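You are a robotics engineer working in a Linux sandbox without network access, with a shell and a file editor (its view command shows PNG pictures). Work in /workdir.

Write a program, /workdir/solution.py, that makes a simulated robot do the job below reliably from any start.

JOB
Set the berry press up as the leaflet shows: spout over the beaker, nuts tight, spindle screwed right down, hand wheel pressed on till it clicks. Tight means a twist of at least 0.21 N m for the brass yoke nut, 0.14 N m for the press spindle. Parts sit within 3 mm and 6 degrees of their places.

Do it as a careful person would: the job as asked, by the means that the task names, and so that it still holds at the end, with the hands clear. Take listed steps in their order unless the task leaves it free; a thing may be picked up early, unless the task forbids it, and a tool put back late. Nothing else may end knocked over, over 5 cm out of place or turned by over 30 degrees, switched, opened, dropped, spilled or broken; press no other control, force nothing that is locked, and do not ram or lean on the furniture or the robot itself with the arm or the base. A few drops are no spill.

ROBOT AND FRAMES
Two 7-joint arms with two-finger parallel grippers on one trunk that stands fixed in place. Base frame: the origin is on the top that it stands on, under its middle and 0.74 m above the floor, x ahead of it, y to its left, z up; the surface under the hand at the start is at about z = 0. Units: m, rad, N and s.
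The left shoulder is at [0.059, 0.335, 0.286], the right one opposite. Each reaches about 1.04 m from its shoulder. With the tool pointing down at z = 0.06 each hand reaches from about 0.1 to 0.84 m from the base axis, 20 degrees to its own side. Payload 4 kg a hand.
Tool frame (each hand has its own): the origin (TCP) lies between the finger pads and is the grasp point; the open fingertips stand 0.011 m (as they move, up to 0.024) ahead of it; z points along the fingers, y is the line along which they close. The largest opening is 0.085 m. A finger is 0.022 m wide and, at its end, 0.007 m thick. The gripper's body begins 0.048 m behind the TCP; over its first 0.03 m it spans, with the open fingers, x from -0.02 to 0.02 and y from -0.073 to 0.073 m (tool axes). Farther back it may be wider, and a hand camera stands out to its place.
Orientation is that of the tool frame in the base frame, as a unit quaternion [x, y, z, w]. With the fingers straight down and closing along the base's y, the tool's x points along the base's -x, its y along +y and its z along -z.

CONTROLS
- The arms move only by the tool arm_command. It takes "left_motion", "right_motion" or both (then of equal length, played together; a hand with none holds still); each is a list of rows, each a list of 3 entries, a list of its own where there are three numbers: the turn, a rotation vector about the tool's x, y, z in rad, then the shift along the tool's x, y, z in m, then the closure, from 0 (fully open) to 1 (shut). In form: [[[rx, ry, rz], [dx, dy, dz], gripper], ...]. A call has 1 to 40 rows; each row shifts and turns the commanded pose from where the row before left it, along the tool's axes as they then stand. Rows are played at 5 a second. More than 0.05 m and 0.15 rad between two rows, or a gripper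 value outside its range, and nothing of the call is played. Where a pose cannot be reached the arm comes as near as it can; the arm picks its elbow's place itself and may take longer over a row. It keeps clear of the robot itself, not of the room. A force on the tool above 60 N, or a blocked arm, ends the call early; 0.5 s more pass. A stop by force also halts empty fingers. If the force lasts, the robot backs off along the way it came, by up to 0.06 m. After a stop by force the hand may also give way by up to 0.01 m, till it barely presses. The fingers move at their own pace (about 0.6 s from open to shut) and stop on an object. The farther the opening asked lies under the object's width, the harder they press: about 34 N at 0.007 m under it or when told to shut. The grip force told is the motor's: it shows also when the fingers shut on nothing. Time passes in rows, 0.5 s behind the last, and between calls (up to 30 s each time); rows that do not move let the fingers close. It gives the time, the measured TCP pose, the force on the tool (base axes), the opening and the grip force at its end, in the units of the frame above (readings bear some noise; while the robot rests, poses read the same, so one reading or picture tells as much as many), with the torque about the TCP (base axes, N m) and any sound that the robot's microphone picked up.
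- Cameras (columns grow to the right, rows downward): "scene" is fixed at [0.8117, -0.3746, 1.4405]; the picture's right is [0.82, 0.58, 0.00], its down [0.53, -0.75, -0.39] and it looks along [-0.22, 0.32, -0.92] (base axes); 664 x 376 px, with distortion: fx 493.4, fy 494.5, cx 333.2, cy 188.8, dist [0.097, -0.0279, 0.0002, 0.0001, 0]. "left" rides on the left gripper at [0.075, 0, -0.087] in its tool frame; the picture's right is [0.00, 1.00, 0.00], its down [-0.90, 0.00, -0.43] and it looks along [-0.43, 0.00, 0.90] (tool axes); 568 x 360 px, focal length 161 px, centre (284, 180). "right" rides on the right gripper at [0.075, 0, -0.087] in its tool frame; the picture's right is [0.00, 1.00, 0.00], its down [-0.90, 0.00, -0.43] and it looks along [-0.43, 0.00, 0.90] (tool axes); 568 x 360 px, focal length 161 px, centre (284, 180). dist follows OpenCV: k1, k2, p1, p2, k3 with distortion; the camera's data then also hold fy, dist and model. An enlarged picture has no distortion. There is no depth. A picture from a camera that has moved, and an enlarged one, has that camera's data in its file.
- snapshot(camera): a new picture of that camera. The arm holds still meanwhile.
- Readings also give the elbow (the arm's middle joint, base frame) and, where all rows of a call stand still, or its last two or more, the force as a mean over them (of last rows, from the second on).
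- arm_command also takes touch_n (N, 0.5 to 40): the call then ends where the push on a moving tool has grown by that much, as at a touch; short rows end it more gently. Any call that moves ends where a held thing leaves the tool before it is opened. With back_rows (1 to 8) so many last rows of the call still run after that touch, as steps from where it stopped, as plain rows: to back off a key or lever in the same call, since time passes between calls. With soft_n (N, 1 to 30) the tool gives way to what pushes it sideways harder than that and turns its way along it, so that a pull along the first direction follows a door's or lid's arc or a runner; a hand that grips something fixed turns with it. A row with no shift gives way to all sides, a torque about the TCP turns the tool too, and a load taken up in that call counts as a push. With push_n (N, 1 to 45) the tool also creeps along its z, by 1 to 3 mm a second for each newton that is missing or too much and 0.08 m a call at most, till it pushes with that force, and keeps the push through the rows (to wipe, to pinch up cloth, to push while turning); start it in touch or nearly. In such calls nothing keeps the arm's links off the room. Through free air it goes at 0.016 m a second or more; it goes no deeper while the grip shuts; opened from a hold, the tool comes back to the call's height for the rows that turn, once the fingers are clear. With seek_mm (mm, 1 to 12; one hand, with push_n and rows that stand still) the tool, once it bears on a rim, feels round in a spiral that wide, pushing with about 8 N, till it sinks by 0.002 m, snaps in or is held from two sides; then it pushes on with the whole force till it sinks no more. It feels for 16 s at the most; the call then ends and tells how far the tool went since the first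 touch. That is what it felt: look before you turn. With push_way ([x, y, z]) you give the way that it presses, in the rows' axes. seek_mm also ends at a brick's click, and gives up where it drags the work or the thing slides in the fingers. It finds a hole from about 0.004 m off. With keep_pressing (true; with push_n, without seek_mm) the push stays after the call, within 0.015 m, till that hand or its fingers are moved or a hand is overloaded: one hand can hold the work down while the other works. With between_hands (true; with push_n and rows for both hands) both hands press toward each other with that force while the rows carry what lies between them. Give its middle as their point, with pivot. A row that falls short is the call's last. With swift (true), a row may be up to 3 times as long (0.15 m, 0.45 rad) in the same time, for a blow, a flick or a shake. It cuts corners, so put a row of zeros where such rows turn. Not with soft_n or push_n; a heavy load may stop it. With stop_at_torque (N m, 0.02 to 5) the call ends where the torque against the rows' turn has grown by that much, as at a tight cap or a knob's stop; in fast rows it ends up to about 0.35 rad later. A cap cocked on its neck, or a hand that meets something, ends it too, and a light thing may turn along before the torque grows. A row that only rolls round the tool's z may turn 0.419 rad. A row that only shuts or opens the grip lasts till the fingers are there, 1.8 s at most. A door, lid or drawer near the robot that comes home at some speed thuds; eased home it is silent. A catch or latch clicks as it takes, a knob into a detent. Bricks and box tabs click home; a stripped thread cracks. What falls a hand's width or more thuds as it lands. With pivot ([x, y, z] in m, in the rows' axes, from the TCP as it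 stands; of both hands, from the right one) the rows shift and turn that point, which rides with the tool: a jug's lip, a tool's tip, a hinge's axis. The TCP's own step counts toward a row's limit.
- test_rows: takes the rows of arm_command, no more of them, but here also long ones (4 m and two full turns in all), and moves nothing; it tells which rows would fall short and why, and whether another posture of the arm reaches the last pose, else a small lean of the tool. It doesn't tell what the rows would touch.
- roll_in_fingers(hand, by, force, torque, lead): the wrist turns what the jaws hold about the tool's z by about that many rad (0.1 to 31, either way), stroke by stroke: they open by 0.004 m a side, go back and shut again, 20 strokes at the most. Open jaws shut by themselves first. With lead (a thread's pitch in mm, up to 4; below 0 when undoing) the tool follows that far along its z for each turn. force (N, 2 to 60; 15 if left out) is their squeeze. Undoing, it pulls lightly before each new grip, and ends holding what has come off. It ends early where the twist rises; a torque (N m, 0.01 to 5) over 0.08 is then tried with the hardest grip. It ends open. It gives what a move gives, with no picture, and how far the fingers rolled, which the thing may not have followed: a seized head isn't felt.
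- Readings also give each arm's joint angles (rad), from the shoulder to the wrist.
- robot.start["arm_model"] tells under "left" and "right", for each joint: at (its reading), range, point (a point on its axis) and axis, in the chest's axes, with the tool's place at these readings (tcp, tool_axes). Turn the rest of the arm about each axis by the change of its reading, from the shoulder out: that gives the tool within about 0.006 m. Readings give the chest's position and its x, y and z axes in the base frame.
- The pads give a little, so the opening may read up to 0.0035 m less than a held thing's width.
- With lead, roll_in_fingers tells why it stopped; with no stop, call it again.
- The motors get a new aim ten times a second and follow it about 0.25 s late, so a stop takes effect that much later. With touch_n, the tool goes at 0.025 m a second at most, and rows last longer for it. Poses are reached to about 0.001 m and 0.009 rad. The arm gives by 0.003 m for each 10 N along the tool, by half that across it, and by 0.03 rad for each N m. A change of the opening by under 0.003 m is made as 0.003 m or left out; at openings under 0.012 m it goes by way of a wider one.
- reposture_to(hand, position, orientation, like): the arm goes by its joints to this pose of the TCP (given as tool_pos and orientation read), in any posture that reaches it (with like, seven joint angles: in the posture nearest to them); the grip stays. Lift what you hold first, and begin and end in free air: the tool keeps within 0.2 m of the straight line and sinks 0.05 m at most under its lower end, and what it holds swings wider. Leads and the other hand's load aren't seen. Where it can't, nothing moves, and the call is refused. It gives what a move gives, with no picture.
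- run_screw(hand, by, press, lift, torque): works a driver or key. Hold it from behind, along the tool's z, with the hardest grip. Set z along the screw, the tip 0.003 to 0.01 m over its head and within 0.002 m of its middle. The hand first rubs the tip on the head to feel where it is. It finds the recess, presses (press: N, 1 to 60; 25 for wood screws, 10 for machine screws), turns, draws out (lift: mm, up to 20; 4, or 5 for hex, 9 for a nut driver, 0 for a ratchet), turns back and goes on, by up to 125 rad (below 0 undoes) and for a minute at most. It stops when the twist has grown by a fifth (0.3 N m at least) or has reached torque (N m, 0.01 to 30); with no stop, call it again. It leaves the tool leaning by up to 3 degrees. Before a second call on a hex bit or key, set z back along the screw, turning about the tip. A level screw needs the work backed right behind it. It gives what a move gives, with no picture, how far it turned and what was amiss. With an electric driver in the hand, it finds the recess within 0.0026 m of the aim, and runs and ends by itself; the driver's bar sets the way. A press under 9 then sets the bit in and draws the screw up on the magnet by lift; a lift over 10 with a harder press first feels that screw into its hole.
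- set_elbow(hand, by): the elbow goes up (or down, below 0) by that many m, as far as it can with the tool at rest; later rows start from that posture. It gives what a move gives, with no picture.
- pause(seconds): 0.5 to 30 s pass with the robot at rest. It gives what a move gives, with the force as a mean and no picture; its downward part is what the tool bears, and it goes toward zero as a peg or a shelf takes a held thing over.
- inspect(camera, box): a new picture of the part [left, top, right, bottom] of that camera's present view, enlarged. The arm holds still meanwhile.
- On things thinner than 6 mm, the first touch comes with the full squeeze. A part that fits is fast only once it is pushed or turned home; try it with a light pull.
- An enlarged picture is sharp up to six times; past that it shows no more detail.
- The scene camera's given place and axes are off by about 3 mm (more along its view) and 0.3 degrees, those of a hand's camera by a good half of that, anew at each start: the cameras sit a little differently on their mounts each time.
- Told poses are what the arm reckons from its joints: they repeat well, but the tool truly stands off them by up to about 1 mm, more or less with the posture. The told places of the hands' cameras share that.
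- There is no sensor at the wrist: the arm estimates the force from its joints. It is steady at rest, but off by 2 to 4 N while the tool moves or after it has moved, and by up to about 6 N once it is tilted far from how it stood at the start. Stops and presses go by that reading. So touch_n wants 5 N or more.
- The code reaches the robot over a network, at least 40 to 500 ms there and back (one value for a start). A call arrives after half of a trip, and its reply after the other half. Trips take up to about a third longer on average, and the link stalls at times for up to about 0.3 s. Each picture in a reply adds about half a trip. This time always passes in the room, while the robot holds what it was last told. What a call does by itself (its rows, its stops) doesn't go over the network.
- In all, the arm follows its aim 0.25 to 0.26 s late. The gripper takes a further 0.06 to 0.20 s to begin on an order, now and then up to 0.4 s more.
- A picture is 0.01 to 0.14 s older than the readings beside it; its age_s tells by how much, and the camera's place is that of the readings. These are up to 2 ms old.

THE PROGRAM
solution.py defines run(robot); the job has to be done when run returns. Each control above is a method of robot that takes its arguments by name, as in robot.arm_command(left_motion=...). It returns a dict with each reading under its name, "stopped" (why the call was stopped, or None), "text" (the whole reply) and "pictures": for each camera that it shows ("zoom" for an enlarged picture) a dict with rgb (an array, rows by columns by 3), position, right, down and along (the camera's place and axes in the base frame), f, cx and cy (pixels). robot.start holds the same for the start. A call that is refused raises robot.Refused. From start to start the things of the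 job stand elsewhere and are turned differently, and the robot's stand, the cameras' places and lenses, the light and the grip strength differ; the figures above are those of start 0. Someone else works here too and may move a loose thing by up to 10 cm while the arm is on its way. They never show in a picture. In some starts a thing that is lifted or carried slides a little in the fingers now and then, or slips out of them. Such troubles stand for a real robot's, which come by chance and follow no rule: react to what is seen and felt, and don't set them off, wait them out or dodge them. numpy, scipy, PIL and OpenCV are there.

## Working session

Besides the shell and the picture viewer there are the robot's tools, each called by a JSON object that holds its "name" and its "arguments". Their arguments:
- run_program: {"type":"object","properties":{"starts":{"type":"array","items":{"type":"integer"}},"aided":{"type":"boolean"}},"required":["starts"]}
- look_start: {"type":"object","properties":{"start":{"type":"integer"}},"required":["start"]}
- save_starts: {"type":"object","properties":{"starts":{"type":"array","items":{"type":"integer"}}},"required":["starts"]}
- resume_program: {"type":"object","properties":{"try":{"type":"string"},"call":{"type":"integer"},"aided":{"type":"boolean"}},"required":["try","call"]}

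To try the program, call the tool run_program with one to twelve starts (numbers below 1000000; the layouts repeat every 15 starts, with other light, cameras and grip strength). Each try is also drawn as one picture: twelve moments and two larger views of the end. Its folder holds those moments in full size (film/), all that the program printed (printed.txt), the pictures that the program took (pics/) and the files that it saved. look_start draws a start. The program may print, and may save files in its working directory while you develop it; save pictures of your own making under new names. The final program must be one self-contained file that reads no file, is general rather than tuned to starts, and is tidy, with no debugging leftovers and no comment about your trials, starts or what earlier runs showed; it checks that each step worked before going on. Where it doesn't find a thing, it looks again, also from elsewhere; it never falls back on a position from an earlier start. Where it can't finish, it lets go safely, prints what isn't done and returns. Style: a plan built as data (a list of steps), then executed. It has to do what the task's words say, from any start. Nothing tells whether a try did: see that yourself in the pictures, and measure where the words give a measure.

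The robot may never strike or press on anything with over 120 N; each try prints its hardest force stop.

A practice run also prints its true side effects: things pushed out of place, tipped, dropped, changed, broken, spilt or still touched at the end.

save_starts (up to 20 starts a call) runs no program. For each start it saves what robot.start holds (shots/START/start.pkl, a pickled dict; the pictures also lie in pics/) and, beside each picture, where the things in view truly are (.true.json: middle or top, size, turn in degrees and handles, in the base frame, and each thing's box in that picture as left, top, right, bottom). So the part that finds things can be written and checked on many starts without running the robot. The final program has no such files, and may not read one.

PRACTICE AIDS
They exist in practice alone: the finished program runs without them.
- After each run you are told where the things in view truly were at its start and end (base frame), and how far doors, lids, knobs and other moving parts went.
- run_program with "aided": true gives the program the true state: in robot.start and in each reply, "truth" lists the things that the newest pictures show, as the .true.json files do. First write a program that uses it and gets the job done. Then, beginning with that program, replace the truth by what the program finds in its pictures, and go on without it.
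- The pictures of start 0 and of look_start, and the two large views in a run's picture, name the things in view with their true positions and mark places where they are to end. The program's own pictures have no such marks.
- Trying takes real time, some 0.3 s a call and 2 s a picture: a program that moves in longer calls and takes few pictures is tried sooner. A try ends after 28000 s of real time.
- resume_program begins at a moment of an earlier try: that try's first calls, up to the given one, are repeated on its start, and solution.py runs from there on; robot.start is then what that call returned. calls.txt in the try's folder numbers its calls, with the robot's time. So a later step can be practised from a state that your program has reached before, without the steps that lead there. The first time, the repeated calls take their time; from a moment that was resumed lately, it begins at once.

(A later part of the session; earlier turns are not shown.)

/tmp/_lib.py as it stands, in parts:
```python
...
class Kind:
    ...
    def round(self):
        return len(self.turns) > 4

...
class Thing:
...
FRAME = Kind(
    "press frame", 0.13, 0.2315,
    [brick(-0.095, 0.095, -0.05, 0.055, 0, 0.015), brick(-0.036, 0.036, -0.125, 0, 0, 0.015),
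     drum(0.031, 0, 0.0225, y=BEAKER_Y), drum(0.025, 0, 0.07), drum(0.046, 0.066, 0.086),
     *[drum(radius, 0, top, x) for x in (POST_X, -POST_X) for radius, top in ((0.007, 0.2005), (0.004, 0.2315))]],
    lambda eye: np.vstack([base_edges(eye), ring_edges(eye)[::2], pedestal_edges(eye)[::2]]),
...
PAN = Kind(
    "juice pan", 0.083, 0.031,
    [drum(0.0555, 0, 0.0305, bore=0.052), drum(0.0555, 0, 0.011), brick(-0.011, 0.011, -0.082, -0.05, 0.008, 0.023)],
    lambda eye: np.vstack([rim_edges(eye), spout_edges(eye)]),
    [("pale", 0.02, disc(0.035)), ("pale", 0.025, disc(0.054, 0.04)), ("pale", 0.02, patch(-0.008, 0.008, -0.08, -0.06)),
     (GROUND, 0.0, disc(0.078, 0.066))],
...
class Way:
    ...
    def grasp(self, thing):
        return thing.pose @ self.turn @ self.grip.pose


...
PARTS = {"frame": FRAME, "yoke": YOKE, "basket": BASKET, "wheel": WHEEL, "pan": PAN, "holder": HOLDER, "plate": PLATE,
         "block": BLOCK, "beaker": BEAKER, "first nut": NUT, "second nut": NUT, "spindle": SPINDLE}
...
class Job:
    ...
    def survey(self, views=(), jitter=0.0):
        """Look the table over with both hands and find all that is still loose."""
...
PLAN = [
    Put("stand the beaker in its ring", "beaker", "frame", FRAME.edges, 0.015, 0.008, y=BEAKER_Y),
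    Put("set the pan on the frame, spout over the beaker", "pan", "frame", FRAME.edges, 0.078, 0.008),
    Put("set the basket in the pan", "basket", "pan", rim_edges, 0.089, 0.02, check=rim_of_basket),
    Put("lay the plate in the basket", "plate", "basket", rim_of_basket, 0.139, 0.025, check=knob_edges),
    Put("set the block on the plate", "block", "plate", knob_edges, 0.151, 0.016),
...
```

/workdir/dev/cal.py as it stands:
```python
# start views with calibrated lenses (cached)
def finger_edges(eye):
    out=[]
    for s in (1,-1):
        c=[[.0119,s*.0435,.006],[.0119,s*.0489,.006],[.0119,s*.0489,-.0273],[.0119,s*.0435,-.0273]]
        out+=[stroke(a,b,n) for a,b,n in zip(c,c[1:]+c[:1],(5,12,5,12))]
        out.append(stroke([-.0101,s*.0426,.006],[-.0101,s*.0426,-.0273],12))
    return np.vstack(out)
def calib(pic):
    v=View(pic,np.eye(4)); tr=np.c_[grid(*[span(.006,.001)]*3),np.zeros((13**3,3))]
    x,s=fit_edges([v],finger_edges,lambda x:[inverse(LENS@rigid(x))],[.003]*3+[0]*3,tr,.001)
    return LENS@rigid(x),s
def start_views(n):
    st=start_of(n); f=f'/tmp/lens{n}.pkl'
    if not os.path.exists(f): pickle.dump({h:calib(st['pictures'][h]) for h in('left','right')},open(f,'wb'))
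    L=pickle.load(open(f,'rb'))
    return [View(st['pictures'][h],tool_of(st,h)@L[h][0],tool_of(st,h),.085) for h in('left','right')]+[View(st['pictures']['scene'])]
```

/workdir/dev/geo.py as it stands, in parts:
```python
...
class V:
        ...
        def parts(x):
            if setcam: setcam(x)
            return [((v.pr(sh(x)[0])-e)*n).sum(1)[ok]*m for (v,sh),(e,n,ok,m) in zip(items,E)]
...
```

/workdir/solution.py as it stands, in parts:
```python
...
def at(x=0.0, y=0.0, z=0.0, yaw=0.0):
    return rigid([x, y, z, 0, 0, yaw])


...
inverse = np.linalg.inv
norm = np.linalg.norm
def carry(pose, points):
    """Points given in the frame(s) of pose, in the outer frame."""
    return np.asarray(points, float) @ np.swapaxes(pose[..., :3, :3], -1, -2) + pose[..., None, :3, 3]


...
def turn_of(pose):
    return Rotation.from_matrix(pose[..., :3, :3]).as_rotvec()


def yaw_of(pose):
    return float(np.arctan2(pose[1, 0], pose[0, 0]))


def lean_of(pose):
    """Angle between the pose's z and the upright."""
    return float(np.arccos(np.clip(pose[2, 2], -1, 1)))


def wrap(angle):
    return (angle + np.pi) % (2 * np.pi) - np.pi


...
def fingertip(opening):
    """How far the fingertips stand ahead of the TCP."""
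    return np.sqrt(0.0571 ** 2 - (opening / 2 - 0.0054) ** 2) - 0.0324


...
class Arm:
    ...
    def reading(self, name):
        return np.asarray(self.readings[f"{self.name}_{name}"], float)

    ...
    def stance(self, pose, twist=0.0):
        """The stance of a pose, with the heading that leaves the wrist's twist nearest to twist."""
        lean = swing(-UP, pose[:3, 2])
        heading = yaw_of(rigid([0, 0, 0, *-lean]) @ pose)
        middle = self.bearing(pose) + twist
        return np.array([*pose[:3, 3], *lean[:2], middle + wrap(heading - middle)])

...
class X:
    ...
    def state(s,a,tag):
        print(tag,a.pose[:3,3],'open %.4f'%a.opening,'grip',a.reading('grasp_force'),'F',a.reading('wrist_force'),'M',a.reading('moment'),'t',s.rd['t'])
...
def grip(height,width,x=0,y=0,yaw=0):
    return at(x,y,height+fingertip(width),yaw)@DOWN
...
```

```bash
cd /workdir; df -h /workdir | tail -1; head -20 runs/019_start4/calls.txt; cat > dev/harness.py <<'E'


# ================= development harness (not part of the final program) =================
import pickle, time, traceback, sys
np.set_printoptions(precision=4, suppress=True, linewidth=200)
_S = dict(job=None, n=0, calls=0, truth=[])
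_KINDS = {k: v for k, v in list(globals().items()) if isinstance(v, Kind)}
def _kname(kind): return next(k for k, v in _KINDS.items() if v is kind)
def _log(*a):
    j = _S['job']
    with open('log.txt', 'a') as f: print(f"[{_S['calls']:3d} {j.readings['t'] if j else 0:6.1f}]", *a, file=f)
class _Proxy:
    def __init__(s, robot, start): s._r = robot; s.start = start; s.Refused = robot.Refused
    def __getattr__(s, name):
        def call(**k):
            _S['calls'] += 1
            r = getattr(s._r, name)(**k)
            if r.get('truth'): _S['truth'] = r['truth']
            extra = [l for l in r['text'].split('\n') if not l.startswith(('left_', 'right_', 'chest', 't:'))]
            if name == 'test_rows':
                if 'every row is in reach' not in r: _log('TEST', r['text'][:300].replace('\n', ' | '))
            elif name not in ('inspect', 'snapshot') and (extra or r['stopped']):
                h = k.get('hand') or ('left' if 'left_motion' in k else 'right')
                _log('  said', name, h[0], ' | '.join(extra)[:260], 'F', r[h + '_wrist_force'], 'z', r[h + '_tool_pos'][2])
            return r
        return call
def _pack(v): return dict(png=cv2.imencode('.png', v.rgb)[1], focal=v.focal, centre=v.centre, bend=v.bend, camera=v.camera, tool=v.tool, opening=v.opening, screens=[(_kname(t.kind), t.pose) for t in v.screens])
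def _save(tag, views, **k):
    _S['n'] += 1
    pickle.dump(dict(tag=tag, views=[_pack(v) for v in views], truth=_S['truth'], **k), open(f"fit{_S['n']:03d}.pkl", 'wb'))
    return _S['n']
def _err(kind, pose):
    c = carry(pose, [[0, {FRAME: -0.035, PAN: -0.0135}.get(kind, 0), kind.height / 2]])[0]
    ts = [t for t in _S['truth'] if t['name'].split()[-1] == kind.name.split()[-1]]
    if not ts: return ''
    t = min(ts, key=lambda t: norm(t['centre'] - c))
    a = '' if kind.round else ' yaw %.1f' % np.degrees(wrap((yaw_of(pose) - np.radians(t['yaw'])) * len(kind.turns)) / len(kind.turns))
    return f"err {np.round((c - t['centre']) * 1000, 1)}{a} tilt {np.degrees(lean_of(pose)):.1f}/{t['tilt']}"
def _wrap_fit(name):
    f = globals()[name]
    def g(views, thing, *a, **k):
        _S['depth'] = _S.get('depth', 0) + 1
        pose, s = f(views, thing, *a, **k); _S['depth'] -= 1
        if not _S['depth']:
            n = _save(name, views, kind=_kname(thing.kind), guess=thing.pose, pose=pose, support=s, step=_S.get('step'), caller=sys._getframe(1).f_code.co_name)
            _log(f"  fit{n} {sys._getframe(1).f_code.co_name} {thing.kind.name} s={s:.2f} moved {np.round((pose[:3,3]-thing.pose[:3,3])*1000,1)} {np.degrees(norm(turn_of(inverse(pose)@thing.pose))):.1f}deg", _err(thing.kind, pose))
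        return pose, s
    globals()[name] = g
for _n in ('fit_standing', 'fit_pan', 'fit_lying'): _wrap_fit(_n)
_look = Arm.look
def _look2(s, *a, **k): _S['view'] = _look(s, *a, **k); return _S['view']
Arm.look = _look2
_ml = measure_load
def measure_load(arm, *a, **k):
    before, held = arm.load.pose, arm.held; ok = _ml(arm, *a, **k)
    n = _save('load', [_S['view']], kind=_kname(arm.load.kind), guess=before, pose=arm.load.pose, ok=ok, step=_S.get('step'), caller='load', nominal=inverse(arm.grip.pose))
    p = at(z=fingertip(arm.opening) - .008); d = inverse(p) @ arm.held @ arm.grip.pose @ p
    _log(f"  fit{n} load {arm.load.kind.name} ok={ok} open {arm.opening:.4f} off {np.round(d[:3,3]*1000,1)} {np.degrees(turn_of(d)).round(1)}", _err(arm.load.kind, arm.load.pose))
    return ok
_fp = Job.find_parts
def _fp2(s, survey):
    _fp(s, survey); n = _save('survey', survey.views, things={k: t.pose for k, t in s.parts.items()}, fixtures=[t.pose for t in s.fixtures])
    _log('survey', n, 'wall', s.fixtures[2].pose[:2, 3], np.degrees(yaw_of(s.fixtures[2].pose)).round(1))
    for k, t in s.parts.items(): _log('    ', k, t.pose[:2, 3], _err(t.kind, t.pose))
Job.find_parts = _fp2
_take = Job.take
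def _take2(s, way, thing):
    _log(f"take {thing.kind.name} {way.arm.name} cost {way.cost:.2f} grasp {way.arm.stance(way.grasp(thing))} goal {way.arm.stance(way.goal @ way.grip.pose)}")
    _take(s, way, thing); _log(f"  held {way.arm.opening:.4f} F {way.arm.reading('wrist_force')}")
Job.take = _take2
_lg = Job.let_go
def _lg2(arm):
    if arm.load: _log(f"  let go at z {arm.load.pose[2,3]:.4f} F {arm.reading('wrist_force')}")
    _lg(arm)
Job.let_go = staticmethod(_lg2)
_sink = Arm.sink
def _sink2(s, *a, **k):
    hit = _sink(s, *a, **k); _log(f"  sank hit={hit} z {(s.load.pose if s.load else s.pose)[2,3]:.4f}"); return hit
Arm.sink = _sink2
_fh = Job.free_hands
def _fh2(s):
    if sys.exc_info()[0]: _log('TROUBLE', ''.join(traceback.format_exc().splitlines(True)[-7:]))
    _fh(s)
Job.free_hands = _fh2
_co = carry_out
def carry_out(step, job):
    i = PLAN.index(step) if False else [s is step for s in _FULL].index(True); _S['step'] = i
    pickle.dump(dict(parts={k: (t.pose, t.fitted, t.examined) for k, t in job.parts.items()}, fixtures=[(_kname(t.kind), t.pose) for t in job.fixtures], ground=job.free_ground,
                     arms=[(a.lens, a.rest, a.closure) for a in job.arms], start={k: job.start[k] for k in ('arm_model', 'chest position', 'chest axes')}, calls=_S['calls'], step=i), open(f'state{i}.pkl', 'wb'))
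    _log(f'STEP {i} {step.words} (real {time.time() - _S["t0"]:.0f})')
    _co(step, job)
_FULL = list(PLAN)
_init = Job.__init__
def _init2(s, robot): _init(s, robot); _S['job'] = s
Job.__init__ = _init2
_run = run
def run(robot):
    _S.update(t0=time.time(), n=0, calls=0); start = dict(robot.start); first = 0
    if _RESUME:
        st = pickle.load(open(_RESUME, 'rb')); start.update(st['start']); first = st['step']; _S['calls'] = st['calls']
        def ready(s):
            s.fixtures = [Thing(_KINDS[k], p) for k, p in st['fixtures']]
            s.parts = {k: Thing(PARTS[k], *v) for k, v in st['parts'].items()}
            s.room.things = s.fixtures + list(s.parts.values()); s.free_ground = st['ground']
            for a, v in zip(s.arms, st['arms']): a.lens, a.rest, a.closure = v
        Job.get_ready = ready
    PLAN[:] = _FULL[first:_LAST]
    _run(_Proxy(robot, start)); _log(f'END (real {time.time() - _S["t0"]:.0f})')
E
cat > dev/build.sh <<'E'
#!/bin/bash
# build.sh final | build.sh dev [LAST_STEP_EXCL [STATE_FILE]]
cd /workdir; cat src/[a-y]_*.py > /tmp/sol.py
if [ "$1" != final ]; then cat dev/harness.py >> /tmp/sol.py; echo "_LAST=${2:-99}; _RESUME='$3'" >> /tmp/sol.py; fi
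cp /tmp/sol.py solution.py; python3 -c "import solution" && wc -l solution.py
E
chmod +x dev/build.sh; dev/build.sh dev 2
```

```text
/dev/vda        252G  1.8G   80G   3% /
1 7.0 s arm_command
2 14.2 s arm_command
3 14.4 s snapshot
4 19.7 s arm_command
5 21.5 s arm_command
6 22.5 s arm_command
7 23.5 s arm_command
8 24.5 s arm_command
9 26.1 s arm_command
10 27.1 s arm_command
11 28.1 s arm_command
12 29.1 s arm_command
13 31.1 s arm_command
14 33.5 s arm_command
15 41.1 s arm_command
16 43.9 s arm_command
17 45.5 s arm_command
18 46.5 s arm_command
19 47.5 s arm_command
20 48.5 s arm_command
1866 solution.py
```

{"name": "run_program", "arguments": {"starts": [0], "aided": true}}

```text
start 0: the program ran to its end; ended at 141 s after 88 calls; force stops 0; side effects: none; picture: runs/020_start0/film.png
truly, at the start (base frame, m): berry press frame middle [0.516, -0.018, 0.116], turned -1.0 degrees; juice beaker middle [0.255, -0.109, 0.028], turned -170.0 degrees; juice pan middle [0.214, 0.044, 0.016], turned -167.0 degrees; currant basket middle [0.486, -0.195, 0.038], turned 44.0 degrees; press plate middle [0.645, -0.179, 0.014], turned -62.0 degrees; pressure block middle [0.535, 0.131, 0.015], turned -34.0 degrees; press yoke middle [0.2, 0.251, 0.011], turned 5.0 degrees; brass yoke nut middle [0.361, -0.004, 0.009], turned -129.0 degrees; brass yoke nut middle [0.437, 0.119, 0.009], turned -179.0 degrees; press spindle middle [0.72, 0.145, 0.011], turned -117.0 degrees; black hand wheel middle [0.929, 0.08, 0.014], turned -128.0 degrees; press leaflet middle [0.548, 0.319, 0.133], turned 0.0 degrees; spindle holder middle [0.744, 0.039, 0.02], turned 1.0 degrees
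truly, at the end (base frame, m): berry press frame middle [0.516, -0.018, 0.116], turned -1.0 degrees; juice beaker middle [0.515, -0.07, 0.042], turned 173.0 degrees; juice pan middle [0.517, 0.003, 0.094], turned 0.0 degrees; currant basket middle [0.486, -0.195, 0.038], turned 44.0 degrees; press plate middle [0.645, -0.179, 0.014], turned -62.0 degrees; pressure block middle [0.535, 0.131, 0.015], turned -34.0 degrees; press yoke middle [0.2, 0.251, 0.011], turned 5.0 degrees; brass yoke nut middle [0.361, -0.004, 0.009], turned -129.0 degrees; brass yoke nut middle [0.437, 0.119, 0.009], turned -179.0 degrees; press spindle middle [0.72, 0.145, 0.011], turned -117.0 degrees; black hand wheel middle [0.929, 0.08, 0.014], turned -128.0 degrees; press leaflet middle [0.548, 0.319, 0.133], turned 0.0 degrees
done: stand the beaker in its ring
done: set the pan on the frame, spout over the beaker
```

```bash
cd /workdir && ls && wc -l src/* && cat runs/020_start0/log.txt | cut -c1-220 | head -80
```

```text
dev
pics
runs
shots
solution.py
src
start0
  128 src/a_geometry.py
  184 src/b_vision.py
  297 src/c_parts.py
  321 src/d_arm.py
  113 src/e_survey.py
  202 src/f_room.py
   69 src/g_measure.py
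  256 src/h_job.py
  187 src/i_plan.py
 1757 total
[  2    0.0]   said arm_command r right joints allow a turn about the tool's z of: [2.967, -2.967] F [0.7, 1.0, -1.3] z 0.3797
[  4   10.3]   said arm_command l left joints allow a turn about the tool's z of: [2.967, -2.967] F [0.0, -1.4, 0.4] z 0.38
[  6   16.0]   said arm_command l left joints allow a turn about the tool's z of: [3.84, -3.142] F [-1.6, -0.5, 0.9] z 0.3357
[  9   19.0]   said arm_command l left joints allow a turn about the tool's z of: [3.84, -3.142] F [-0.9, 0.4, 1.1] z 0.3342
[ 12   21.8]   said arm_command l left joints allow a turn about the tool's z of: [3.316, -3.316] F [-0.4, 1.0, -0.4] z 0.3087
[ 15   24.1]   said arm_command l left joints allow a turn about the tool's z of: [2.967, -2.967] F [0.1, 0.0, -0.2] z 0.3794
[ 17   27.0]   said arm_command r right joints allow a turn about the tool's z of: [3.142, -2.793] F [1.7, -0.6, -0.6] z 0.3327
[ 20   31.6]   said arm_command r right joints allow a turn about the tool's z of: [3.142, -2.793] F [0.0, 0.5, -0.5] z 0.3343
[ 23   34.6]   said arm_command r right joints allow a turn about the tool's z of: [3.142, -3.84] F [0.2, -1.0, -0.6] z 0.3321
[ 26   37.3]   said arm_command r right joints allow a turn about the tool's z of: [3.142, -3.491] F [-0.7, 0.4, -1.1] z 0.3088
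[ 29   39.6]   said arm_command r right joints allow a turn about the tool's z of: [2.967, -2.967] F [1.4, 0.5, -1.3] z 0.3803
[ 30   43.2]   fit1 shift_frame press frame s=0.70 moved [ 3.3 -0.5  0. ] 1.9deg err [ 2.2 -1.5 -0.3] yaw -0.9 tilt 0.0/0
[ 30   43.2] survey 2 wall [0.556 0.442] -0.6
[ 30   43.2]      frame [0.5193 0.0155] err [ 2.2 -1.5 -0.3] yaw -0.9 tilt 0.0/0
[ 30   43.2]      yoke [0.2   0.248] err [ 0. -3. -0.] yaw 2.5 tilt 0.0/0
[ 30   43.2]      basket [ 0.484 -0.196] err [-2.  -1.  -0.5] tilt 0.0/0
[ 30   43.2]      wheel [0.928 0.08 ] err [-1.   0.  -0.5] tilt 0.0/0
[ 30   43.2]      pan [0.22  0.028] err [ 2.5 -3.  -0.5] yaw 2.0 tilt 0.0/0
[ 30   43.2]      holder [0.744 0.04 ] 
[ 30   43.2]      plate [ 0.648 -0.18 ] err [ 3. -1.  0.] tilt 0.0/0
[ 30   43.2]      block [0.536 0.132] err [1.  1.  0.2] tilt 0.0/0
[ 30   43.2]      beaker [ 0.256 -0.108] err [ 1.   1.  -0.5] tilt 0.0/0
[ 30   43.2]      first nut [0.436 0.12 ] err [-1.   1.  -0.5] tilt 0.0/0
[ 30   43.2]      second nut [ 0.36  -0.004] err [-1.   0.  -0.5] tilt 0.0/0
[ 30   43.2]      spindle [0.672 0.164] err [-3.9  0.7 -0.2] tilt 84.5/84
[ 30   43.2] STEP 0 stand the beaker in its ring (real 50)
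[ 30   43.2] take beaker left cost 0.08 grasp [ 0.256  -0.108   0.0493 -0.     -0.     -1.0472] goal [ 0.5165 -0.0725  0.0643 -0.     -0.     -1.3416]
[ 32   43.2]   said arm_command l left joints allow a turn about the tool's z of: [4.189, -3.665] F [0.1, 0.1, 0.6] z 0.1389
[ 33   54.6]   fit3 locate beaker s=0.97 moved [-1.4 -1.  -0.4] 0.0deg err [-0.4  0.  -0.9] tilt 0.0/0
[ 34   54.6]   said arm_command l left joints allow a turn about the tool's z of: [4.189, -3.665] F [-0.2, 0.0, 1.9] z 0.0833
[ 35   56.7]   fit4 locate beaker s=0.96 moved [ 0.   0.  -0.3] 0.0deg err [-0.4  0.  -1.2] tilt 0.0/0
[ 36   56.7]   said arm_command l left joints allow a turn about the tool's z of: [4.189, -3.665] F [0.0, 0.4, 0.8] z 0.0502
[ 37   59.8]   said arm_command l left joints allow a turn about the tool's z of: [4.189, -3.665] F [-0.2, -0.7, 0.9] z 0.0478
[ 38   60.8]   said arm_command l left joints allow a turn about the tool's z of: [4.189, -3.665] F [-0.1, -0.7, 0.7] z 0.0492
[ 39   61.8]   said arm_command l left joints allow a turn about the tool's z of: [4.189, -3.665] F [-0.7, -0.1, 0.2] z 0.048
[ 40   62.7]   said arm_command l left joints allow a turn about the tool's z of: [4.189, -3.665] F [-0.7, 0.2, 0.3] z 0.0481
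[ 41   64.1]   said arm_command l left joints allow a turn about the tool's z of: [4.189, -3.665] F [0.7, 0.5, -0.9] z 0.1383
[ 41   67.6]   held 0.0496 F [ 0.7  0.5 -0.9]
[ 43   67.6]   said arm_command l left joints allow a turn about the tool's z of: [2.967, -4.363] F [-0.1, -0.2, -0.5] z 0.2044
[ 44   74.0]   fit5 peek press frame s=0.97 moved [-2.2  1.2 -0.7] 0.7deg err [ 0.4 -0.3 -0.9] yaw -0.2 tilt 0.0/0
[ 45   74.0]   fit6 load beaker ok=True open 0.0496 off [-0.5 -0.  -0.3] [ 0.   0.2 -0. ] err [ 0.4  0.2 -1.1] tilt 0.1/0
[ 47   74.0]   said arm_command l left joints allow a turn about the tool's z of: [2.967, -4.189] F [-0.1, -0.5, -0.2] z 0.0843
[ 48   77.9]   fit7 load beaker ok=True open 0.0496 off [-0.4 -0.  -0.5] [ 0.   0.2 -0. ] err [ 0.   0.2 -1. ] tilt 0.2/0
[ 49   77.9]   said arm_command l left joints allow a turn about the tool's z of: [2.967, -4.189] F [0.3, 0.8, -1.2] z 0.0757
[ 50   79.5]   said arm_command l left joints allow a turn about the tool's z of: [2.967, -4.189] F [-0.1, 1.2, 0.2] z 0.0759
[ 51   80.5]   said arm_command l left joints allow a turn about the tool's z of: [2.967, -4.189] F [-0.5, -0.6, -0.3] z 0.0758
[ 52   81.5]   said arm_command l left joints allow a turn about the tool's z of: [2.967, -4.189] F [-0.4, -0.3, -0.5] z 0.0756
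[ 53   82.4]   said arm_command l left joints allow a turn about the tool's z of: [3.142, -4.189] F [-1.1, 1.0, 3.7] z 0.0629
[ 53   85.0]   sank hit=False z 0.0141
[ 53   85.0]   let go at z 0.0141 F [-1.1  1.   3.7]
[ 54   85.0]   said arm_command l left joints allow a turn about the tool's z of: [3.142, -4.189] F [-0.4, 0.2, 0.4] z 0.0629
[ 55   86.6]   said arm_command l left joints allow a turn about the tool's z of: [2.967, -4.189] F [0.9, 0.7, 0.1] z 0.1113
[ 56   89.1]   fit8 check_seat beaker s=0.98 moved [-0.7  0.6 -0.3] 0.0deg err [-0.3 -0.7  0.2] tilt 0.0/0
[ 56   89.1] STEP 1 set the pan on the frame, spout over the beaker (real 95)
[ 58   89.1]   said arm_command l left joints allow a turn about the tool's z of: [3.142, -2.967] F [0.1, 1.3, -0.2] z 0.379
[ 58   94.3] take juice pan left cost 0.65 grasp [ 0.2341 -0.0246  0.0376 -0.     -0.     -2.8798] goal [ 0.5182  0.0712  0.1156 -0.     -0.     -0.0202]
[ 60   94.3]   said arm_command l left joints allow a turn about the tool's z of: [2.443, -5.585] F [0.4, -0.3, 0.4] z 0.1277
[ 61   99.9]   fit9 locate juice pan s=0.85 moved [-2.9  2.3  0.7] 2.8deg err [ 0.2 -0.5  0.2] yaw -0.8 tilt 0.0/0
[ 62   99.9]   said arm_command l left joints allow a turn about the tool's z of: [2.443, -5.76] F [-1.3, 0.6, 0.8] z 0.0734
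[ 63  102.0]   fit10 locate juice pan s=0.79 moved [-0.1 -0.4 -0.2] 0.5deg err [ 0.2 -0.8  0.1] yaw -1.2 tilt 0.0/0
[ 64  102.0]   said arm_command l left joints allow a turn about the tool's z of: [2.443, -5.76] F [0.0, -0.4, 0.8] z 0.0384
[ 65  105.1]   said arm_command l left joints allow a turn about the tool's z of: [2.443, -5.76] F [0.2, -0.4, 0.6] z 0.038
[ 66  106.1]   said arm_command l left joints allow a turn about the tool's z of: [2.443, -5.76] F [-0.2, -0.2, 1.1] z 0.0381
[ 67  107.1]   said arm_command l left joints allow a turn about the tool's z of: [2.443, -5.76] F [-0.5, 0.0, 0.8] z 0.0379
[ 68  108.0]   said arm_command l left joints allow a turn about the tool's z of: [2.443, -5.76] F [-0.9, 0.1, 0.7] z 0.0379
[ 69  109.4]   said arm_command l left joints allow a turn about the tool's z of: [2.443, -5.585] F [-0.9, 0.3, -1.9] z 0.1277
[ 69  113.0]   held 0.0041 F [-0.9  0.3 -1.9]
[ 71  113.0]   said arm_command l left joints allow a turn about the tool's z of: [4.363, -2.967] F [-0.1, 0.6, -2.3] z 0.2551
[ 72  119.1]   fit11 peek press frame s=0.84 moved [-0.4 -0.2 -0.8] 0.1deg err [-0.  -0.6 -1.1] yaw -0.2 tilt 0.0/0
[ 73  119.1]   fit12 load juice pan ok=True open 0.0041 off [ 0.3 -0.6  0.4] [ 0.2 -0.9  0.1] err [-0.  -0.9  0.4] yaw -1.4 tilt 0.9/1
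[ 75  119.1]   said arm_command l left joints allow a turn about the tool's z of: [4.363, -3.316] F [-0.8, 0.3, -1.2] z 0.1359
[ 76  123.5]   fit13 load juice pan ok=True open 0.0041 off [ 0.3 -0.6  0.5] [ 0.3 -1.   0.1] err [-0.2 -0.2  0.2] yaw -1.9 tilt 0.1/1
[ 77  123.5]   said arm_command l left joints allow a turn about the tool's z of: [4.363, -3.316] F [-0.5, 0.4, -2.0] z 0.1279
[ 78  125.1]   said arm_command l left joints allow a turn about the tool's z of: [4.363, -3.316] F [-1.0, 0.6, -2.6] z 0.1284
[ 79  126.1]   said arm_command l left joints allow a turn about the tool's z of: [4.363, -3.316] F [-0.9, 0.6, -1.9] z 0.1288
[ 80  127.1]   said arm_command l left joints allow a turn about the tool's z of: [4.363, -3.316] F [0.2, 0.9, -0.6] z 0.1273
[ 81  128.0]   said arm_command l left joints allow a turn about the tool's z of: [4.363, -3.316] | stopped in row 10 (left hand): the force on the tool changed by as much as was asked; the commanded pose now lies on the
[ 81  130.9]   sank hit=True z 0.0777
[ 81  130.9]   let go at z 0.0777 F [ 0.1 -0.2 -0.5]
[ 82  130.9]   said arm_command l left joints allow a turn about the tool's z of: [4.363, -3.316] F [0.3, -0.3, 0.6] z 0.1161
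```

```bash
cd /workdir && cat dev/build.sh dev/harness.py
```

```text
#!/bin/bash
# build.sh final | build.sh dev [LAST_STEP_EXCL [STATE_FILE]]
cd /workdir; cat src/[a-y]_*.py > /tmp/sol.py
if [ "$1" != final ]; then cat dev/harness.py >> /tmp/sol.py; echo "_LAST=${2:-99}; _RESUME='$3'" >> /tmp/sol.py; fi
cp /tmp/sol.py solution.py; python3 -c "import solution" && wc -l solution.py


# ================= development harness (not part of the final program) =================
import pickle, time, traceback, sys
np.set_printoptions(precision=4, suppress=True, linewidth=200)
_S = dict(job=None, n=0, calls=0, truth=[])
_KINDS = {k: v for k, v in list(globals().items()) if isinstance(v, Kind)}
def _kname(kind): return next(k for k, v in _KINDS.items() if v is kind)
def _log(*a):
    j = _S['job']
    with open('log.txt', 'a') as f: print(f"[{_S['calls']:3d} {j.readings['t'] if j else 0:6.1f}]", *a, file=f)
class _Proxy:
    def __init__(s, robot, start): s._r = robot; s.start = start; s.Refused = robot.Refused
    def __getattr__(s, name):
        def call(**k):
            _S['calls'] += 1
            r = getattr(s._r, name)(**k)
            if r.get('truth'): _S['truth'] = r['truth']
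            extra = [l for l in r['text'].split('\n') if not l.startswith(('left_', 'right_', 'chest', 't:'))]
            if name == 'test_rows':
                if 'every row is in reach' not in r: _log('TEST', r['text'][:300].replace('\n', ' | '))
            elif name not in ('inspect', 'snapshot') and (extra or r['stopped']):
                h = k.get('hand') or ('left' if 'left_motion' in k else 'right')
                _log('  said', name, h[0], ' | '.join(extra)[:260], 'F', r[h + '_wrist_force'], 'z', r[h + '_tool_pos'][2])
            return r
        return call
def _pack(v): return dict(png=cv2.imencode('.png', v.rgb)[1], focal=v.focal, centre=v.centre, bend=v.bend, camera=v.camera, tool=v.tool, opening=v.opening, screens=[(_kname(t.kind), t.pose) for t in v.screens])
def _save(tag, views, **k):
    _S['n'] += 1
    pickle.dump(dict(tag=tag, views=[_pack(v) for v in views], truth=_S['truth'], **k), open(f"fit{_S['n']:03d}.pkl", 'wb'))
    return _S['n']
def _err(kind, pose):
    c = carry(pose, [[0, {FRAME: -0.035, PAN: -0.0135}.get(kind, 0), kind.height / 2]])[0]
    ts = [t for t in _S['truth'] if t['name'].split()[-1] == kind.name.split()[-1]]
    if not ts: return ''
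    t = min(ts, key=lambda t: norm(t['centre'] - c))
    a = '' if kind.round else ' yaw %.1f' % np.degrees(wrap((yaw_of(pose) - np.radians(t['yaw'])) * len(kind.turns)) / len(kind.turns))
    return f"err {np.round((c - t['centre']) * 1000, 1)}{a} tilt {np.degrees(lean_of(pose)):.1f}/{t['tilt']}"
def _wrap_fit(name):
    f = globals()[name]
    def g(views, thing, *a, **k):
        _S['depth'] = _S.get('depth', 0) + 1
        pose, s = f(views, thing, *a, **k); _S['depth'] -= 1
        if not _S['depth']:
            n = _save(name, views, kind=_kname(thing.kind), guess=thing.pose, pose=pose, support=s, step=_S.get('step'), caller=sys._getframe(1).f_code.co_name)
            _log(f"  fit{n} {sys._getframe(1).f_code.co_name} {thing.kind.name} s={s:.2f} moved {np.round((pose[:3,3]-thing.pose[:3,3])*1000,1)} {np.degrees(norm(turn_of(inverse(pose)@thing.pose))):.1f}deg", _err(thing.kind, pose))
        return pose, s
    globals()[name] = g
for _n in ('fit_standing', 'fit_pan', 'fit_lying'): _wrap_fit(_n)
_look = Arm.look
def _look2(s, *a, **k): _S['view'] = _look(s, *a, **k); return _S['view']
Arm.look = _look2
_ml = measure_load
def measure_load(arm, *a, **k):
    before, held = arm.load.pose, arm.held; ok = _ml(arm, *a, **k)
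    n = _save('load', [_S['view']], kind=_kname(arm.load.kind), guess=before, pose=arm.load.pose, ok=ok, step=_S.get('step'), caller='load', nominal=inverse(arm.grip.pose))
    p = at(z=fingertip(arm.opening) - .008); d = inverse(p) @ arm.held @ arm.grip.pose @ p
    _log(f"  fit{n} load {arm.load.kind.name} ok={ok} open {arm.opening:.4f} off {np.round(d[:3,3]*1000,1)} {np.degrees(turn_of(d)).round(1)}", _err(arm.load.kind, arm.load.pose))
    return ok
_fp = Job.find_parts
def _fp2(s, survey):
    _fp(s, survey); n = _save('survey', survey.views, things={k: t.pose for k, t in s.parts.items()}, fixtures=[t.pose for t in s.fixtures])
    _log('survey', n, 'wall', s.fixtures[2].pose[:2, 3], np.degrees(yaw_of(s.fixtures[2].pose)).round(1))
    for k, t in s.parts.items(): _log('    ', k, t.pose[:2, 3], _err(t.kind, t.pose))
Job.find_parts = _fp2
_take = Job.take
def _take2(s, way, thing):
    _log(f"take {thing.kind.name} {way.arm.name} cost {way.cost:.2f} grasp {way.arm.stance(way.grasp(thing))} goal {way.arm.stance(way.goal @ way.grip.pose)}")
    _take(s, way, thing); _log(f"  held {way.arm.opening:.4f} F {way.arm.reading('wrist_force')}")
Job.take = _take2
_lg = Job.let_go
def _lg2(arm):
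    if arm.load: _log(f"  let go at z {arm.load.pose[2,3]:.4f} F {arm.reading('wrist_force')}")
    _lg(arm)
Job.let_go = staticmethod(_lg2)
_sink = Arm.sink
def _sink2(s, *a, **k):
    hit = _sink(s, *a, **k); _log(f"  sank hit={hit} z {(s.load.pose if s.load else s.pose)[2,3]:.4f}"); return hit
Arm.sink = _sink2
_fh = Job.free_hands
def _fh2(s):
    if sys.exc_info()[0]: _log('TROUBLE', ''.join(traceback.format_exc().splitlines(True)[-7:]))
    _fh(s)
Job.free_hands = _fh2
_co = carry_out
def carry_out(step, job):
    i = PLAN.index(step) if False else [s is step for s in _FULL].index(True); _S['step'] = i
    pickle.dump(dict(parts={k: (t.pose, t.fitted, t.examined) for k, t in job.parts.items()}, fixtures=[(_kname(t.kind), t.pose) for t in job.fixtures], ground=job.free_ground,
                     arms=[(a.lens, a.rest, a.closure) for a in job.arms], start={k: job.start[k] for k in ('arm_model', 'chest position', 'chest axes')}, calls=_S['calls'], step=i), open(f'state{i}.pkl', 'wb'))
    _log(f'STEP {i} {step.words} (real {time.time() - _S["t0"]:.0f})')
    _co(step, job)
_FULL = list(PLAN)
_init = Job.__init__
def _init2(s, robot): _init(s, robot); _S['job'] = s
Job.__init__ = _init2
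_run = run
def run(robot):
    _S.update(t0=time.time(), n=0, calls=0); start = dict(robot.start); first = 0
    if _RESUME:
        st = pickle.load(open(_RESUME, 'rb')); start.update(st['start']); first = st['step']; _S['calls'] = st['calls']
        def ready(s):
            s.fixtures = [Thing(_KINDS[k], p) for k, p in st['fixtures']]
            s.parts = {k: Thing(PARTS[k], *v) for k, v in st['parts'].items()}
            s.room.things = s.fixtures + list(s.parts.values()); s.free_ground = st['ground']
            for a, v in zip(s.arms, st['arms']): a.lens, a.rest, a.closure = v
        Job.get_ready = ready
    PLAN[:] = _FULL[first:_LAST]
    _run(_Proxy(robot, start)); _log(f'END (real {time.time() - _S["t0"]:.0f})')
```

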